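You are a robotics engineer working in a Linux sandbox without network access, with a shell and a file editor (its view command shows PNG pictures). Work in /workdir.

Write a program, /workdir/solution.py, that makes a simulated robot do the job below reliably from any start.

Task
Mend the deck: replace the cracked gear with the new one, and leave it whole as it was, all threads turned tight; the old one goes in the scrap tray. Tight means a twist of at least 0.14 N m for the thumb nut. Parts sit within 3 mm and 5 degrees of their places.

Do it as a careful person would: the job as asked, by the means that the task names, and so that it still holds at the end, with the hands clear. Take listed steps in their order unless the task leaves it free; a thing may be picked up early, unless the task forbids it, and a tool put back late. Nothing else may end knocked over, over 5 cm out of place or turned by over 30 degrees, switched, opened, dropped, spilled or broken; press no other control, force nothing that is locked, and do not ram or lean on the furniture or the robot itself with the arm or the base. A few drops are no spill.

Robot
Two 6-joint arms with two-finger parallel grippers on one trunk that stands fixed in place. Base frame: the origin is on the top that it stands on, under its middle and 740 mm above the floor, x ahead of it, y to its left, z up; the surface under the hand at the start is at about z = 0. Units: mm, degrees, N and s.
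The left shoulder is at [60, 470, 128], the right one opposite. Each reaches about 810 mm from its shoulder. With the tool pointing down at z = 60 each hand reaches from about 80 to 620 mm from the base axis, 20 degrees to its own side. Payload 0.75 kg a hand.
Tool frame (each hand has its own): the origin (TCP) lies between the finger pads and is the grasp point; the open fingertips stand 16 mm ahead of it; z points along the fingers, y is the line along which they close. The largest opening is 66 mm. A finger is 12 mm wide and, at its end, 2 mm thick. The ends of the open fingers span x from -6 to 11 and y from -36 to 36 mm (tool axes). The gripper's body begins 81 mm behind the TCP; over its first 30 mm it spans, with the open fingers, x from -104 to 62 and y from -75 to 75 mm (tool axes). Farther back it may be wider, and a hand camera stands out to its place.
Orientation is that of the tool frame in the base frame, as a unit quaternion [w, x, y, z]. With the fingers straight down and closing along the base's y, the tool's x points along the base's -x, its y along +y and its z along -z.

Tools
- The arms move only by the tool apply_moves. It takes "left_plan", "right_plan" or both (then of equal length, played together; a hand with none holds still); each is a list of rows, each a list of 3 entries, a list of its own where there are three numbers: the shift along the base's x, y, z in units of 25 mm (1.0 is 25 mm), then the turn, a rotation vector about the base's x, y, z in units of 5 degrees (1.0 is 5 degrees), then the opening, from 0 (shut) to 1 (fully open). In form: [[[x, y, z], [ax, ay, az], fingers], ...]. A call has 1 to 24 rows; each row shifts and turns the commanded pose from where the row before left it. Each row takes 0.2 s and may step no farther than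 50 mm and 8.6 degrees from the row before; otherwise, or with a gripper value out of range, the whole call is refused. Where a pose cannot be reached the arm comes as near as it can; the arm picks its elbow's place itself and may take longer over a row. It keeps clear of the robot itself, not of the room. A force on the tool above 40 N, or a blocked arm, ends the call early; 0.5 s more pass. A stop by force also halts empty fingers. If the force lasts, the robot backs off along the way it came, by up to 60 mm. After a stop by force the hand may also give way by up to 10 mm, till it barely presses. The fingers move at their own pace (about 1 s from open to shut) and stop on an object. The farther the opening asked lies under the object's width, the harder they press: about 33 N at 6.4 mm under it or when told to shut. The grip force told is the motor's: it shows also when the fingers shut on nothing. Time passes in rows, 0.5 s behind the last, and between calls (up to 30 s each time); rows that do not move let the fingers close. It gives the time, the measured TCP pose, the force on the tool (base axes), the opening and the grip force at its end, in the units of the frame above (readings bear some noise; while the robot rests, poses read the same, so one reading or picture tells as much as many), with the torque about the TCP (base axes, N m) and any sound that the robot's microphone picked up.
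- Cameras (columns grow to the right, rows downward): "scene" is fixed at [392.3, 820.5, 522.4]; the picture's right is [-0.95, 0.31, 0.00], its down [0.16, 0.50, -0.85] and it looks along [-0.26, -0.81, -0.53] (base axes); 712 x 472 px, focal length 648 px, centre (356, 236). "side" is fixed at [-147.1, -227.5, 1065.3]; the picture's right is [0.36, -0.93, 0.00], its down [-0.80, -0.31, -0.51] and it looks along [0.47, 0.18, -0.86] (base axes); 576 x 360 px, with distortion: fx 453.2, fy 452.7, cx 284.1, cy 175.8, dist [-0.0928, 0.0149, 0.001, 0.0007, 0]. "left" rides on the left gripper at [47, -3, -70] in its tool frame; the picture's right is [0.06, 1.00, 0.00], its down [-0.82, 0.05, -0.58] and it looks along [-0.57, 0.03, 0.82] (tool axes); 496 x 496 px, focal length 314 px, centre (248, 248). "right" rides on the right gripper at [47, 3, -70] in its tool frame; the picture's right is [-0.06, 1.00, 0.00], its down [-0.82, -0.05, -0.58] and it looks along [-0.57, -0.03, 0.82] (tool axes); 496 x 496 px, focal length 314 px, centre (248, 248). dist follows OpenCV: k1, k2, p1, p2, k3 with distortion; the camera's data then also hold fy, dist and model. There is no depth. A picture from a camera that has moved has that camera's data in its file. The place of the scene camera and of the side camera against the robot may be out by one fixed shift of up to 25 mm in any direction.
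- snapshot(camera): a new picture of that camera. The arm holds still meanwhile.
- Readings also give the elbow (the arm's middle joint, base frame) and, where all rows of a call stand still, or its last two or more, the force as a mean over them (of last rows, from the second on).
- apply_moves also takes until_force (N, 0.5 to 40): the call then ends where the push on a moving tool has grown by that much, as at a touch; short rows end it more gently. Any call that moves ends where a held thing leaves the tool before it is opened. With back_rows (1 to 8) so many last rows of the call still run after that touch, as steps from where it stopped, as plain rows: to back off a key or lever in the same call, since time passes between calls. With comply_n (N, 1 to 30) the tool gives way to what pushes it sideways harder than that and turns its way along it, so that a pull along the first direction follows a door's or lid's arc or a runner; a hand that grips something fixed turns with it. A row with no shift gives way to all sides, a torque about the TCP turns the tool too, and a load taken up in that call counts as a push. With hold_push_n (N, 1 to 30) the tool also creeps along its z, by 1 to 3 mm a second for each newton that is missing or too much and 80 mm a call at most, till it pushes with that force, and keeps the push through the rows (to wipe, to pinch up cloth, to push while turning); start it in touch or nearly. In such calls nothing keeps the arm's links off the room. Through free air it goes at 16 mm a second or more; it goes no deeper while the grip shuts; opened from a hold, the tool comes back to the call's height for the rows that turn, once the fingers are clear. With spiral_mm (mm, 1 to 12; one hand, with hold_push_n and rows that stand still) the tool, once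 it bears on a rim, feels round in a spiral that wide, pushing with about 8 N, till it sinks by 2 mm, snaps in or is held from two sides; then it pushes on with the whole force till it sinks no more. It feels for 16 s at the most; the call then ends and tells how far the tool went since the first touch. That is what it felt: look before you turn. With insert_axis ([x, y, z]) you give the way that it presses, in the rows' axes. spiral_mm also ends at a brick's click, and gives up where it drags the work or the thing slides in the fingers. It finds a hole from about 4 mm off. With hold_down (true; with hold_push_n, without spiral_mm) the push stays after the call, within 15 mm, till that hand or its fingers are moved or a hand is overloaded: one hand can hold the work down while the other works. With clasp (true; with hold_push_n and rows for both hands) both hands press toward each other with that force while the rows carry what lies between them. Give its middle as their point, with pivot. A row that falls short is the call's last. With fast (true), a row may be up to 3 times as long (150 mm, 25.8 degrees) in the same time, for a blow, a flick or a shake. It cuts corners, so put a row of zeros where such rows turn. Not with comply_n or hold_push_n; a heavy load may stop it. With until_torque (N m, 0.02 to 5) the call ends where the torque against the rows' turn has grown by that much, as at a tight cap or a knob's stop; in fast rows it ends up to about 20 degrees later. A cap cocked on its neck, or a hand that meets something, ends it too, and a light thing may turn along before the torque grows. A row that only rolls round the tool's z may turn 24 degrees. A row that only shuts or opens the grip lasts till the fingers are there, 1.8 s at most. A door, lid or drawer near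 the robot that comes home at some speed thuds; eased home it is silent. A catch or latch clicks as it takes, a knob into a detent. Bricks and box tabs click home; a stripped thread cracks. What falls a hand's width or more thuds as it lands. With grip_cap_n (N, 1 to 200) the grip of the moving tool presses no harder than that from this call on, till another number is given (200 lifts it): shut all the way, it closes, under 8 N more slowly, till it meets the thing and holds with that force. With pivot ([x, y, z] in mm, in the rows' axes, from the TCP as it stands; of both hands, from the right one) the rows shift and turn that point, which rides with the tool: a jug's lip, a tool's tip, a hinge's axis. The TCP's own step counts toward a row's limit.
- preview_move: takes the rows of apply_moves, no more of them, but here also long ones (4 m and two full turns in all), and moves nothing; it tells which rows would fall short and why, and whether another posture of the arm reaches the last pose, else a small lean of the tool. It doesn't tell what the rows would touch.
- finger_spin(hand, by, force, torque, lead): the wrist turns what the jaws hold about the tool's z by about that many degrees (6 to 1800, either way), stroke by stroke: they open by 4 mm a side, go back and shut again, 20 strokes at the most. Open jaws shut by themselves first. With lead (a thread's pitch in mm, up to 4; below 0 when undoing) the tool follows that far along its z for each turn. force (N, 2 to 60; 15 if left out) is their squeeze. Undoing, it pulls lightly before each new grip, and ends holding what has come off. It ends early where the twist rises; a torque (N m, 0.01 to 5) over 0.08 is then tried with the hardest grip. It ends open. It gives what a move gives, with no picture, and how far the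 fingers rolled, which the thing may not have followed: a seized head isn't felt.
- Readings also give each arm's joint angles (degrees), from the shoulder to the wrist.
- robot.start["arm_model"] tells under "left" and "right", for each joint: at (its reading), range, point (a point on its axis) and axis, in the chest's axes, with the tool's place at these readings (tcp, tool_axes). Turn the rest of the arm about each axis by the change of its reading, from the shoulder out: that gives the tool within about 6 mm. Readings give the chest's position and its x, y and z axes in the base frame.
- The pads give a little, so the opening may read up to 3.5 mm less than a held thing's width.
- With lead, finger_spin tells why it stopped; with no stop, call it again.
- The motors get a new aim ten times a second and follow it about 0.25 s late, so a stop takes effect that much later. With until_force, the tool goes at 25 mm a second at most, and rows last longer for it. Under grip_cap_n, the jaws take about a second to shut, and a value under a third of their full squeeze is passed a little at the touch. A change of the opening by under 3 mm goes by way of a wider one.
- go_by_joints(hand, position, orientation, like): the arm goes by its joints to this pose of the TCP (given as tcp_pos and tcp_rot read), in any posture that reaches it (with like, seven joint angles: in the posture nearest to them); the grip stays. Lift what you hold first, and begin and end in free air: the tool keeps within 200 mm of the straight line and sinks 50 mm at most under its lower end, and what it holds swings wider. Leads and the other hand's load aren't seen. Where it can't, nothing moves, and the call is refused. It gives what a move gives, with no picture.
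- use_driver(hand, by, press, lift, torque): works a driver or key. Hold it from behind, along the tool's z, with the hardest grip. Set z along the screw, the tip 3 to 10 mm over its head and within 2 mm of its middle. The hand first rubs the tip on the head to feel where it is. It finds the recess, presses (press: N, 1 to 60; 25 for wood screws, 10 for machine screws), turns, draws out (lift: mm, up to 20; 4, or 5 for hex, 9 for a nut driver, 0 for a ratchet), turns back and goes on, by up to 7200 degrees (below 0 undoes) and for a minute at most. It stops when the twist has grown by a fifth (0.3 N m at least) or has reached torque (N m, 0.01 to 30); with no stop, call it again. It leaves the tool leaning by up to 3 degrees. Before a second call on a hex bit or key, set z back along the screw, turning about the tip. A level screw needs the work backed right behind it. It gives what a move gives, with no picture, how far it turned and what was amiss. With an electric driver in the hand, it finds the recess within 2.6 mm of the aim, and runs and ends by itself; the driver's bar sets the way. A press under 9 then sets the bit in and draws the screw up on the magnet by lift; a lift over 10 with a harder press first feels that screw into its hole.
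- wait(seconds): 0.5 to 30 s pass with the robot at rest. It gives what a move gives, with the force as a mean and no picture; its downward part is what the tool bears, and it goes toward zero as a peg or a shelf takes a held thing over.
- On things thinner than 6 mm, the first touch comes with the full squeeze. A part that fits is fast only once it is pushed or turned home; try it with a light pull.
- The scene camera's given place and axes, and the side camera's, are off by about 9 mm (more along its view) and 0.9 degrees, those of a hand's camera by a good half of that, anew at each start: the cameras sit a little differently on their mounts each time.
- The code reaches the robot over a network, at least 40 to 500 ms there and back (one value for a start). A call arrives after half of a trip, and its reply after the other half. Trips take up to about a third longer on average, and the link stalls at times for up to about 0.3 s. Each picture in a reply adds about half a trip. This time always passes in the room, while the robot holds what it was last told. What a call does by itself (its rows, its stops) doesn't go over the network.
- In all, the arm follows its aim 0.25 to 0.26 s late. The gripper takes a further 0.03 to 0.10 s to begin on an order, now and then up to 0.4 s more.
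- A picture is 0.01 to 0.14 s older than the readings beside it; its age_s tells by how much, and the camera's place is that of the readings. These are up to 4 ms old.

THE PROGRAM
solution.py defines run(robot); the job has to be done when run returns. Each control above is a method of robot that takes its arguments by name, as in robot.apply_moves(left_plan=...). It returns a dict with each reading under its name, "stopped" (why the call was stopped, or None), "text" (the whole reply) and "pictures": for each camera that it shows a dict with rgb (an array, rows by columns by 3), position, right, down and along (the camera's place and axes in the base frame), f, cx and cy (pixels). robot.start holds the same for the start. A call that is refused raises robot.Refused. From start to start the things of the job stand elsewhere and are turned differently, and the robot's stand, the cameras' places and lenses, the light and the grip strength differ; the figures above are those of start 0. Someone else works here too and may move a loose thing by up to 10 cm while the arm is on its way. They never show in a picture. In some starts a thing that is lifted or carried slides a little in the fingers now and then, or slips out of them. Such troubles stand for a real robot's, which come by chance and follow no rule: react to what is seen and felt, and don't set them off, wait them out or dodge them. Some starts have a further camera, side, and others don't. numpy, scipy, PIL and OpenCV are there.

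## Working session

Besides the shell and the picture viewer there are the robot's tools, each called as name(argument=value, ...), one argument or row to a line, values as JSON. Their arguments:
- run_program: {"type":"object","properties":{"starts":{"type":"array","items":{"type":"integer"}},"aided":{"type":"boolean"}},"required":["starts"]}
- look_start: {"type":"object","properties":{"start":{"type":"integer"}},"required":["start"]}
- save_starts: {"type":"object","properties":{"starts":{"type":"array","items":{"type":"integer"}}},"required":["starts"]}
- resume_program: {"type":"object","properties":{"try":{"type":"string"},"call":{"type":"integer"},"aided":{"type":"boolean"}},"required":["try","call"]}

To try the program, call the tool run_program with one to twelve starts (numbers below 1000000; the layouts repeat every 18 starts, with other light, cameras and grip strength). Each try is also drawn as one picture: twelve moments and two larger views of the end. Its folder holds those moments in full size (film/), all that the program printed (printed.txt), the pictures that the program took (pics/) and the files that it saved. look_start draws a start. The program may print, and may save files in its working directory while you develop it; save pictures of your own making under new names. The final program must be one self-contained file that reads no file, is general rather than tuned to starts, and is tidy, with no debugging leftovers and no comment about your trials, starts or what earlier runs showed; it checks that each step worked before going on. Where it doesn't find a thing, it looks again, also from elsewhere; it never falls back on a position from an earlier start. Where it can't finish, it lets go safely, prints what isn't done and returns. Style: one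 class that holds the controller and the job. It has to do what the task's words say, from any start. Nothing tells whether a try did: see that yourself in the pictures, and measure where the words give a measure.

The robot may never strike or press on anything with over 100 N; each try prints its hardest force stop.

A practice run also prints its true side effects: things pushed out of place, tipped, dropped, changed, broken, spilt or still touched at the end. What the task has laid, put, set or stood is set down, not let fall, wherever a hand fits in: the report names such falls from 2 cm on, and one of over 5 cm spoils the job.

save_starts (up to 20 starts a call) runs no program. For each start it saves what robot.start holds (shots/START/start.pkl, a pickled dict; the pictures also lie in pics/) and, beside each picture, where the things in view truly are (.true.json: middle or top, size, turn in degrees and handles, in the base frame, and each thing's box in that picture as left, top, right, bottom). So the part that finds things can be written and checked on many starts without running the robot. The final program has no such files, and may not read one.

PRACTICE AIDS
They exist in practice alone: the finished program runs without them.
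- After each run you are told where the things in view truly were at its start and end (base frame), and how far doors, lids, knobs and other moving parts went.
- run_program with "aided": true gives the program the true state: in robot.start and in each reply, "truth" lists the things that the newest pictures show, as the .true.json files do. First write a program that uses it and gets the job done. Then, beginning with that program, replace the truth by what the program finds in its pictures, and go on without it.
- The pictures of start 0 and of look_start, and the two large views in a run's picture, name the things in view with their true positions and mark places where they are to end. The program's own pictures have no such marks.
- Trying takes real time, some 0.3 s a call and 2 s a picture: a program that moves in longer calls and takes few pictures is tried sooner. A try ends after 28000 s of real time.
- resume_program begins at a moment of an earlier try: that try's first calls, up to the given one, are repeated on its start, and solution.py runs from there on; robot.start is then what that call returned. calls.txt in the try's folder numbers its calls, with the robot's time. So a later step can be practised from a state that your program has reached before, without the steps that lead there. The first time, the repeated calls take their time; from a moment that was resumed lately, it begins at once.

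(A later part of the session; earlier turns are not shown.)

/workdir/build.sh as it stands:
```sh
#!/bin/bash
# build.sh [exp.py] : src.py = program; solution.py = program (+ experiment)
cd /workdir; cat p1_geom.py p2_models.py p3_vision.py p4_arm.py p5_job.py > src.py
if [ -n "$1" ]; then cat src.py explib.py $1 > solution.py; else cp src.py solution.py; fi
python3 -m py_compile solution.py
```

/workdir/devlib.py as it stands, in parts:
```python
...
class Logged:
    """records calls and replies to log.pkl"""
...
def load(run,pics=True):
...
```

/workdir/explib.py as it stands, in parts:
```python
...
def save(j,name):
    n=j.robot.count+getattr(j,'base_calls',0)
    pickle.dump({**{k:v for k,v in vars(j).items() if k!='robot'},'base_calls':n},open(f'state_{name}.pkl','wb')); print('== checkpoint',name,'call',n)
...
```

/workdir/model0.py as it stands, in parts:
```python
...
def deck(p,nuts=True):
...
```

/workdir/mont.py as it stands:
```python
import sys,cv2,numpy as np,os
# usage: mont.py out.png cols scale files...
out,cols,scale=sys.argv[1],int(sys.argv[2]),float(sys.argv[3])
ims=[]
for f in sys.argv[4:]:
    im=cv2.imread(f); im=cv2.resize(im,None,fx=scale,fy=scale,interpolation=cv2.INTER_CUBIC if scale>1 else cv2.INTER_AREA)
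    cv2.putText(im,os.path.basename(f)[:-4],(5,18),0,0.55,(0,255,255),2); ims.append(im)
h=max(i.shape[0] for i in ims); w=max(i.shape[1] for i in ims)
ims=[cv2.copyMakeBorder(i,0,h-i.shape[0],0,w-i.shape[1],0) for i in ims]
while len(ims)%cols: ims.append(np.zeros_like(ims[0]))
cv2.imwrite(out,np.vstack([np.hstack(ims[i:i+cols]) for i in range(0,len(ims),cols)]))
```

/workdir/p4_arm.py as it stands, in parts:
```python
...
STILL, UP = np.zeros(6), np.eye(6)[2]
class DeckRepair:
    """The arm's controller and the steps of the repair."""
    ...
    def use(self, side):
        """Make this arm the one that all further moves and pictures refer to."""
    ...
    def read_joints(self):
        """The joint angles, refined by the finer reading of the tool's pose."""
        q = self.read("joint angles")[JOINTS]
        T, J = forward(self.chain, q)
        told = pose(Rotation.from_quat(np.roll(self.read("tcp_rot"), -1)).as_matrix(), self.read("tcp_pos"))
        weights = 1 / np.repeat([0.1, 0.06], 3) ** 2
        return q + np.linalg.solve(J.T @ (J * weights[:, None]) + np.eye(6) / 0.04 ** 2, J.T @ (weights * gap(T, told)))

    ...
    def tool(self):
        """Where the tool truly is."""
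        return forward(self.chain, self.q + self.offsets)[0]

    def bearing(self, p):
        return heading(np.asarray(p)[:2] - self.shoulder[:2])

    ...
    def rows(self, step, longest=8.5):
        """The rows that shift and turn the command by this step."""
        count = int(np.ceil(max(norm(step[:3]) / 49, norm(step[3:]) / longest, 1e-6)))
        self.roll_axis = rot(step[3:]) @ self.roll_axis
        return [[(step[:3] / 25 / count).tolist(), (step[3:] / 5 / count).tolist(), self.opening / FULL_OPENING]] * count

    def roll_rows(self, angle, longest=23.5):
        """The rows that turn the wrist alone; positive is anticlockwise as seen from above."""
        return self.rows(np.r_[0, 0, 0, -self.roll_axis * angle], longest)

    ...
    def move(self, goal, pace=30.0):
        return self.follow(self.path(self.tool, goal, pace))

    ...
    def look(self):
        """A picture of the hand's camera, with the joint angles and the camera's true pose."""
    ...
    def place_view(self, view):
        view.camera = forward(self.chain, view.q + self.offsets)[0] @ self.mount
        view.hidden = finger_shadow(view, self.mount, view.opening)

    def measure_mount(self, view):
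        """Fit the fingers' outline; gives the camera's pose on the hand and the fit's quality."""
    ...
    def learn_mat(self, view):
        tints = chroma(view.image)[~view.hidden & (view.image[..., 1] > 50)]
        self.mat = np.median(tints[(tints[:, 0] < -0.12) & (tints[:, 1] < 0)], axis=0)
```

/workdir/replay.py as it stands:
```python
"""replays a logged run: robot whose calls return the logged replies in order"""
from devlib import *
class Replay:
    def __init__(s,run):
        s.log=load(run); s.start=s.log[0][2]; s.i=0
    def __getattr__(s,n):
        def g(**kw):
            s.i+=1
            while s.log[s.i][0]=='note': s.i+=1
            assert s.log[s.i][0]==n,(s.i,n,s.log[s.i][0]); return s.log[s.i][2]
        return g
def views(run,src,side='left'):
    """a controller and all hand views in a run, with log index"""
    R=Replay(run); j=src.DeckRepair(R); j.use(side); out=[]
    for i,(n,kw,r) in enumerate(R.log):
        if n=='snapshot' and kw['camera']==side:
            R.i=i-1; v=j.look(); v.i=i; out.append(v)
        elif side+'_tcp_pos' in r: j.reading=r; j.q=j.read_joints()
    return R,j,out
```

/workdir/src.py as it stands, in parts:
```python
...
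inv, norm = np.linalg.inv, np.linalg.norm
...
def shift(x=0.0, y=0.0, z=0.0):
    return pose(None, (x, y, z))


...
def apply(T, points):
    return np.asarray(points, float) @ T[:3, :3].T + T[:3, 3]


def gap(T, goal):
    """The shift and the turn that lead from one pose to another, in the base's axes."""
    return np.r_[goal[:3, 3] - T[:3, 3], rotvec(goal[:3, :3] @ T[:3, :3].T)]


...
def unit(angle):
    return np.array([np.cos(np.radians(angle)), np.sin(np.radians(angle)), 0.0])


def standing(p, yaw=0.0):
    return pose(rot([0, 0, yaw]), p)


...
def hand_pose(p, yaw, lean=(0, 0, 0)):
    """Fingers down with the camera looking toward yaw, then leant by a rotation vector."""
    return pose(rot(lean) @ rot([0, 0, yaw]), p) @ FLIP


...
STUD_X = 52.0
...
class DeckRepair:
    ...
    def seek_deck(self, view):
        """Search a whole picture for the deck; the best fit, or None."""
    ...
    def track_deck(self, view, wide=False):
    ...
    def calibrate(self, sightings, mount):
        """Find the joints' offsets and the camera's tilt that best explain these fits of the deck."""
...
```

```bash
cd /workdir && cat > an11.py <<'EOF'
from replay import *; import src,sys; from src import *
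R=Replay('013'); j=src.DeckRepair(R); j.use('left')
for i,(n,kw,r) in enumerate(R.log[:110]):
    if n=='apply_moves' and 'left_plan' in kw and (44<r['time']<80 or 205<r['time']<240):
        j.reading=r; q=j.read_joints(); tot=np.sum([row[1] for row in kw['left_plan']],0)*5
        print(i,len(kw['left_plan']),'%.1f'%r['time'],tot,q,r['left_tcp_pos'],[l for l in r['text'].split('\n') if not l.startswith(('right','chest','left_','time'))])
print(j.chain); print(R.start['arm_model']['left']['range'])
EOF
python3 an11.py; cat runs/013*/calls.txt | grep -v "apply_moves$\|snapshot$" | head
```

```text
23 5 45.6 [-0.24 -0.24  0.33] [ 61.3    5.48 113.28  -1.7   57.89 -97.6 ] [238.3, 154.3, 77.3] ["left joints allow a turn about the tool's z of: [70.0, -270.0]"]
24 5 47.6 [-0.21  0.03 -0.07] [ 61.29   5.48 113.2   -1.49  57.62 -97.7 ] [238.5, 152.8, 77.8] ["left joints allow a turn about the tool's z of: [70.0, -270.0]"]
25 5 49.6 [-5.41  5.86 99.68] [ 61.18   5.48 113.41  -1.21  57.41   1.31] [238.3, 153.1, 76.8] ["left joints allow a turn about the tool's z of: [170.0, -170.0]"]
26 5 51.5 [-5.41  5.86 99.68] [ 61.81   5.41 113.54  -1.02  57.32 101.7 ] [234.2, 151.5, 76.6] ["left joints allow a turn about the tool's z of: [270.0, -70.0]"]
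27 9 54.3 [  10.81  -11.73 -199.36] [ 60.93   5.41 113.51  -1.58  57.5  -97.79] [240.0, 155.2, 76.7] ["left joints allow a turn about the tool's z of: [70.0, -270.0]"]
28 21 59.9 [ 0. -0.  0.] [ 61.14   5.39 113.59  -1.38  57.3  -97.27] [238.5, 154.1, 76.5] ["left joints allow a turn about the tool's z of: [70.0, -270.0]"]
29 21 65.6 [-0. -0.  0.] [ 61.15   5.33 113.6   -1.39  57.37 -98.  ] [238.4, 154.3, 76.8] ["left joints allow a turn about the tool's z of: [70.0, -270.0]"]
30 21 71.3 [0. 0. 0.] [ 60.71   5.33 113.66  -1.59  57.27 -97.4 ] [241.3, 155.9, 76.5] ["left joints allow a turn about the tool's z of: [70.0, -270.0]"]
31 21 76.9 [-0. -0.  0.] [ 61.16   5.3  113.6   -1.53  57.41 -97.63] [238.6, 154.6, 77.0] ["left joints allow a turn about the tool's z of: [70.0, -270.0]"]
33 5 79.7 [ 0.18  0.07 -0.17] [ 61.2    5.36 113.19  -1.48  57.99 -97.7 ] [238.5, 154.0, 78.4] ["left joints allow a turn about the tool's z of: [70.0, -270.0]"]
91 5 207.0 [-0.14 -0.08 -0.12] [  66.5    21.83   88.82   -1.4    65.81 -147.7 ] [247.3, 50.1, 79.2] ["left joints allow a turn about the tool's z of: [20.0, -320.0]"]
92 5 209.0 [-0.06 -0.05 -0.1 ] [  66.46   21.82   89.03   -1.42   65.6  -147.68] [247.5, 50.6, 78.3] ["left joints allow a turn about the tool's z of: [20.0, -320.0]"]
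93 7 211.4 [ -7.39   9.5  149.52] [66.08 21.77 89.47 -1.22 65.12  1.51] [249.6, 51.9, 76.6] ["left joints allow a turn about the tool's z of: [170.0, -170.0]"]
94 7 214.2 [ -7.39   9.5  149.52] [ 64.14  21.73  89.59  -2.49  65.78 150.2 ] [266.0, 63.2, 76.2] ["left joints allow a turn about the tool's z of: [320.0, -20.0]"]
95 13 217.8 [  14.78  -19.   -299.03] [  66.21   21.71   89.39   -1.37   65.29 -147.61] [248.9, 52.0, 77.4] ["left joints allow a turn about the tool's z of: [20.0, -320.0]"]
96 24 224.4 [ -5.69   7.31 115.01] [ 66.21  21.76  89.5   -1.31  65.31 -32.43] [248.5, 52.4, 76.5] ["left joints allow a turn about the tool's z of: [140.0, -200.0]"]
97 5 226.4 [   5.69   -7.31 -115.01] [  66.2    21.78   89.48   -1.42   65.3  -147.5 ] [248.8, 52.6, 76.4] ["left joints allow a turn about the tool's z of: [20.0, -320.0]"]
98 24 233.2 [ -5.69   7.31 115.01] [ 66.22  21.77  89.7   -1.31  65.49 -32.42] [247.7, 53.9, 75.3] ["left joints allow a turn about the tool's z of: [140.0, -200.0]"]
99 5 235.1 [   5.69   -7.31 -115.01] [  66.26   21.82   89.6    -1.48   65.3  -147.36] [248.3, 53.1, 75.5] ["left joints allow a turn about the tool's z of: [20.0, -320.0]"]
namespace(axes=array([[ 0.  ,  0.  , -1.  ],
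       [ 0.52,  0.85,  0.  ],
       [ 0.52,  0.85,  0.  ],
       [-0.84,  0.52, -0.14],
       [ 0.52,  0.85, -0.  ],
       [ 0.01, -0.01,  1.  ]]), at=array([31.64, -9.06, 90.82,  0.09, 99.08, 31.5 ]), points=array([[ 60. , 470. ,  80. ],
       [ 60. , 470. , 128. ],
       [ 69.9, 463.9, 433.7],
       [238.4, 360.1, 462.3],
       [322.6, 308.2, 476.6],
       [321.2, 308.8, 371.9]]), tool=array([[ -1.  ,   0.  ,  -0.01, 320.1 ],
       [  0.  ,   1.  ,   0.01, 309.4 ],
       [  0.01,   0.01,  -1.  , 276.9 ],
       [  0.  ,   0.  ,   0.  ,   1.  ]]))
[[-175.0, 175.0], [-104.0, 70.0], [0.0, 0.0], [2.0, 178.0], [-175.0, 175.0], [-105.0, 126.0], [-175.0, 175.0]]
```

```bash
cd /workdir
python3 - <<'EOF'
import pickle,json,glob,numpy as np
for s in range(18):
    T={}
    for f in glob.glob(f'/workdir/shots/{s}/pics/*.true.json'):
        d=json.load(open(f)); d=d if isinstance(d,list) else d.get('things',d)
        for t in d:
            c=t.get('centre') or t.get('top')
            T.setdefault(t['name'],set()).add((c[0],c[1],t.get('yaw')))
    def rb(p): return '(%4d,%4d r%3d b%4d y%4d)'%(p[0],p[1],np.hypot(p[0]-60,p[1]-470),np.degrees(np.arctan2(p[1]-470,p[0]-60)),p[2])
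    leaf=max(T['leaflet'],key=lambda p:p[1])
    print('%2d'%s,'deck',rb(list(T['cracked gear'])[0]),'gear',rb(list(T['gear'])[0]),'tray',rb(list(T['scrap tray'])[0]),'leaf',leaf,'frame',list(T.get('top frame',[0]))[0])
EOF
python3 mont.py pics/m.png 3 1 runs/013*/pics/004_left.png runs/013*/pics/007_left.png $(ls runs/013*/pics/*left.png | sed -n '18,21p')
```

```text
 0 deck (  95, 299 r174 b -78 y -86) gear ( 361, 340 r327 b -23 y 158) tray ( 144,  92 r387 b -77 y 124) leaf (509.0, 228.0, -90.0) frame 0
 1 deck ( 200, 114 r382 b -68 y -95) gear ( 357, 209 r395 b -41 y  46) tray ( 300,-100 r618 b -67 y 159) leaf (571.0, 50.0, -88.0) frame (296.0, -315.0, -92.0)
 2 deck (  65, 211 r259 b -88 y -38) gear ( 223, 315 r224 b -43 y  -5) tray ( 251, 150 r372 b -59 y 164) leaf (440.0, 278.0, -89.0) frame (196.0, -115.0, -92.0)
 3 deck ( 185,  80 r409 b -72 y-108) gear ( 403, 110 r497 b -46 y 114) tray ( 392, -32 r601 b -56 y   3) leaf (601.0, 62.0, -98.0) frame (346.0, -265.0, -92.0)
 4 deck ( 249, 113 r403 b -62 y -84) gear ( 380, -28 r591 b -57 y -33) tray ( 251, -90 r591 b -71 y -57) leaf (544.0, 139.0, -91.0) frame (296.0, -315.0, -92.0)
 5 deck ( 177,  91 r396 b -72 y -35) gear ( 369, 155 r441 b -45 y -29) tray ( 396,  -6 r582 b -54 y-131) leaf (600.0, 127.0, -91.0) frame (346.0, -265.0, -92.0)
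 6 deck ( 393,  37 r546 b -52 y-113) gear ( 364, 222 r392 b -39 y 120) tray ( 198,  27 r463 b -72 y -74) leaf (631.0, 85.0, -91.0) frame (346.0, -265.0, -92.0)
 7 deck ( 222,  76 r426 b -67 y -63) gear ( 400, 104 r499 b -47 y  10) tray ( 277, 253 r306 b -45 y  79) leaf (565.0, 140.0, -90.0) frame (296.0, -215.0, -92.0)
 8 deck ( 282, 131 r405 b -56 y-139) gear ( 444, 166 r489 b -38 y  31) tray ( 335,-122 r652 b -65 y-107) leaf (603.0, 68.0, -88.0) frame (346.0, -265.0, -92.0)
 9 deck ( 191,  18 r470 b -73 y -36) gear ( 371, 122 r466 b -48 y-157) tray ( 414, -50 r629 b -55 y-150) leaf (623.0, 98.0, -90.0) frame (346.0, -265.0, -92.0)
10 deck ( 208, 243 r270 b -56 y -63) gear ( 356, 221 r386 b -40 y -13) tray ( 350,  24 r531 b -56 y 128) leaf (552.0, 200.0, -96.0) frame (296.0, -165.0, -92.0)
11 deck ( 255, 145 r379 b -59 y -49) gear ( 225,  -2 r500 b -70 y  52) tray ( 353,-130 r667 b -63 y-135) leaf (548.0, -12.0, -90.0) frame (296.0, -315.0, -92.0)
12 deck ( 290, 123 r416 b -56 y -90) gear ( 477, 151 r525 b -37 y 171) tray ( 436,-102 r684 b -56 y -96) leaf (623.0, 78.0, -89.0) frame (346.0, -265.0, -92.0)
13 deck ( 132, 268 r214 b -70 y -92) gear ( 292, 300 r287 b -36 y 101) tray ( 130,  45 r430 b -80 y -79) leaf (463.0, 253.0, -91.0) frame (196.0, -115.0, -92.0)
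14 deck ( 231,  76 r429 b -66 y -80) gear ( 431, 103 r521 b -44 y 154) tray ( 401, -87 r653 b -58 y 170) leaf (613.0, 32.0, -84.0) frame (346.0, -365.0, -92.0)
15 deck ( 150, 252 r235 b -67 y -73) gear ( 348, 295 r337 b -31 y 177) tray ( 344, 198 r393 b -43 y-101) leaf (529.0, 349.0, -90.0) frame 0
16 deck ( 201,  59 r434 b -71 y -97) gear ( 475,  52 r589 b -45 y-112) tray ( 402, -35 r609 b -55 y -95) leaf (619.0, 125.0, -89.0) frame (346.0, -265.0, -92.0)
17 deck ( 274, 236 r317 b -47 y-113) gear ( 203, 435 r147 b -13 y -23) tray ( 279,  23 r497 b -63 y -83) leaf (498.0, 324.0, -88.0) frame (246.0, -115.0, -92.0)
```

View /workdir/pics/m.png

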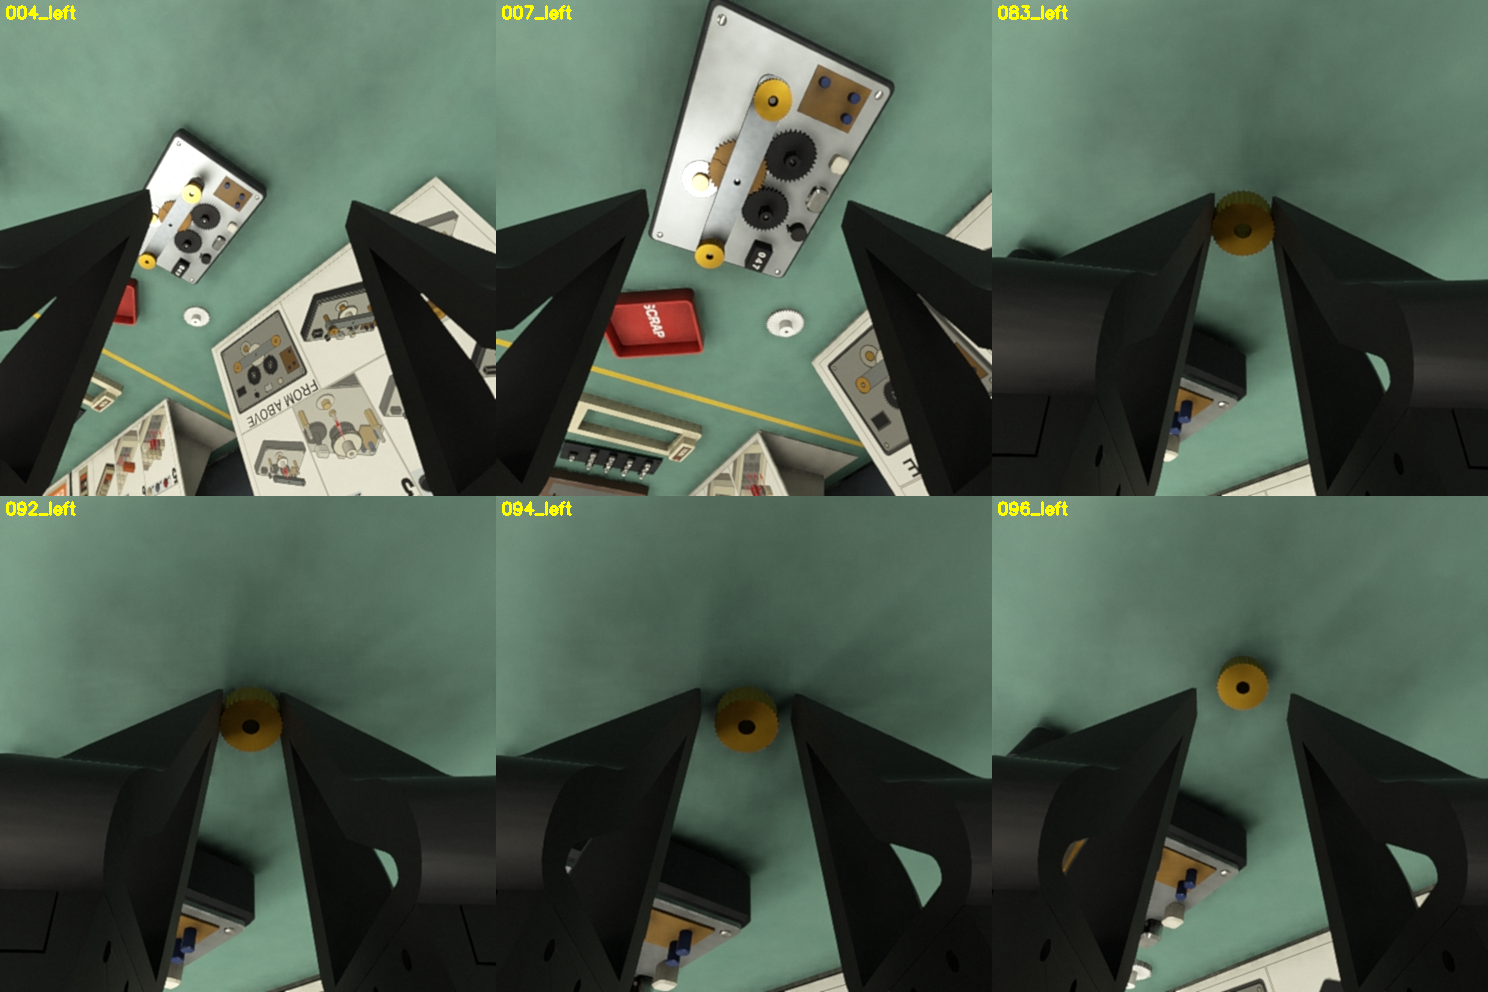

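```bash
cd /workdir && cat > exp6.py <<'EOF'
def run(robot):
    robot=Logged(robot); j=DeckRepair(robot)
    j.use('right')
    if j.tool[1,3]>-300: j.move(hand_pose([270,-440,300],0))
    j.use('left'); V=[]
    for r,b in ((250,0),(260,-45),(260,-85),(430,-70),(420,-48)):
        print(j.move(hand_pose(np.r_[j.shoulder[:2],320]+r*unit(b),b),45)); V.append(j.look())
    ms=[j.measure_mount(v) for v in V]
    for m,q in ms: print('mount %.2f'%q,gap(j.given_mount,m))
    mount=j.mount=max(ms,key=lambda m:m[1])[0]
    for v in V: j.place_view(v)
    j.learn_mat(V[1]); print('mat',j.mat)
    F=[j.seek_deck(v) for v in V[1:4]]; print([f and (round(f.quality,2),int(f.count)) for f in F])
    S=[max(((v,f) for v,f in zip(V[1:4],F) if f),key=lambda s:s[1].count)]; j.calibrate(S,mount)
    c=j.deck[:3,3]; b=j.bearing(c)
    for z,dy,lean in ((170,0,0),(130,60,0),(130,-60,0),(135,0,-15),(135,0,15)):
        g=hand_pose(c+[0,0,z]-25*unit(b+dy),b+dy,unit(b+dy+90)*lean)
        ok=j.move(g,45); v=j.look(); f=j.track_deck(v)
        e=gap(j.deck,v.camera@f.M); S.append((v,f)); s=j.calibrate(S,mount); print(ok,'%.2f %d'%(f.quality,f.count),e,'miss',gap(j.tool,g))
    print('off',j.offsets,'deck',j.deck[:2,3],'mount change',gap(mount,j.mount),'rms',np.sqrt(np.mean(s**2)))
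    T={t['name']:t for t in robot.start['truth']}
    true=np.array(T['cracked gear']['centre']); fix=standing(j.shoulder,j.bearing(j.deck[:3,3])-j.bearing(true))@shift(*-j.shoulder)
    print('deck off',apply(fix,true)-j.deck[:3,3],j.bearing(j.deck[:3,3])-j.bearing(true))
    save(j,'setup')
    for sx in (-1,1):
        p=apply(j.deck,[sx*STUD_X,0,79]); b=j.bearing(p)
        if norm(p[:2]-j.shoulder[:2])<200:
            j.move(hand_pose(p+[0,0,35],b)); j.look(); axis=j.roll_axis
            for a in (170,-170):
                r=robot.preview_move(left_plan=j.rows(-35*UP)+j.roll_rows(a,10)); print(sx,a,r['text'])
    g=apply(fix,T['gear']['centre']); j.move(shift(z=140-j.tool[2,3])@j.tool); j.move(hand_pose([g[0],g[1],130],-90)); j.look()
    for z,y in ((70,-90),(45,-90),(45,-130)):
        j.move(hand_pose([g[0],g[1],z],y)); j.look()
    j.move(shift(z=130-j.tool[2,3])@j.tool)
    g=apply(fix,(T['scrap tray'].get('centre') or T['scrap tray']['top'])); G=hand_pose([g[0],g[1],130],j.bearing(g)); j.move(G); j.look(); print('tray',gap(j.tool,G))
EOF
./build.sh exp6.py
```

```text
(no output)
```

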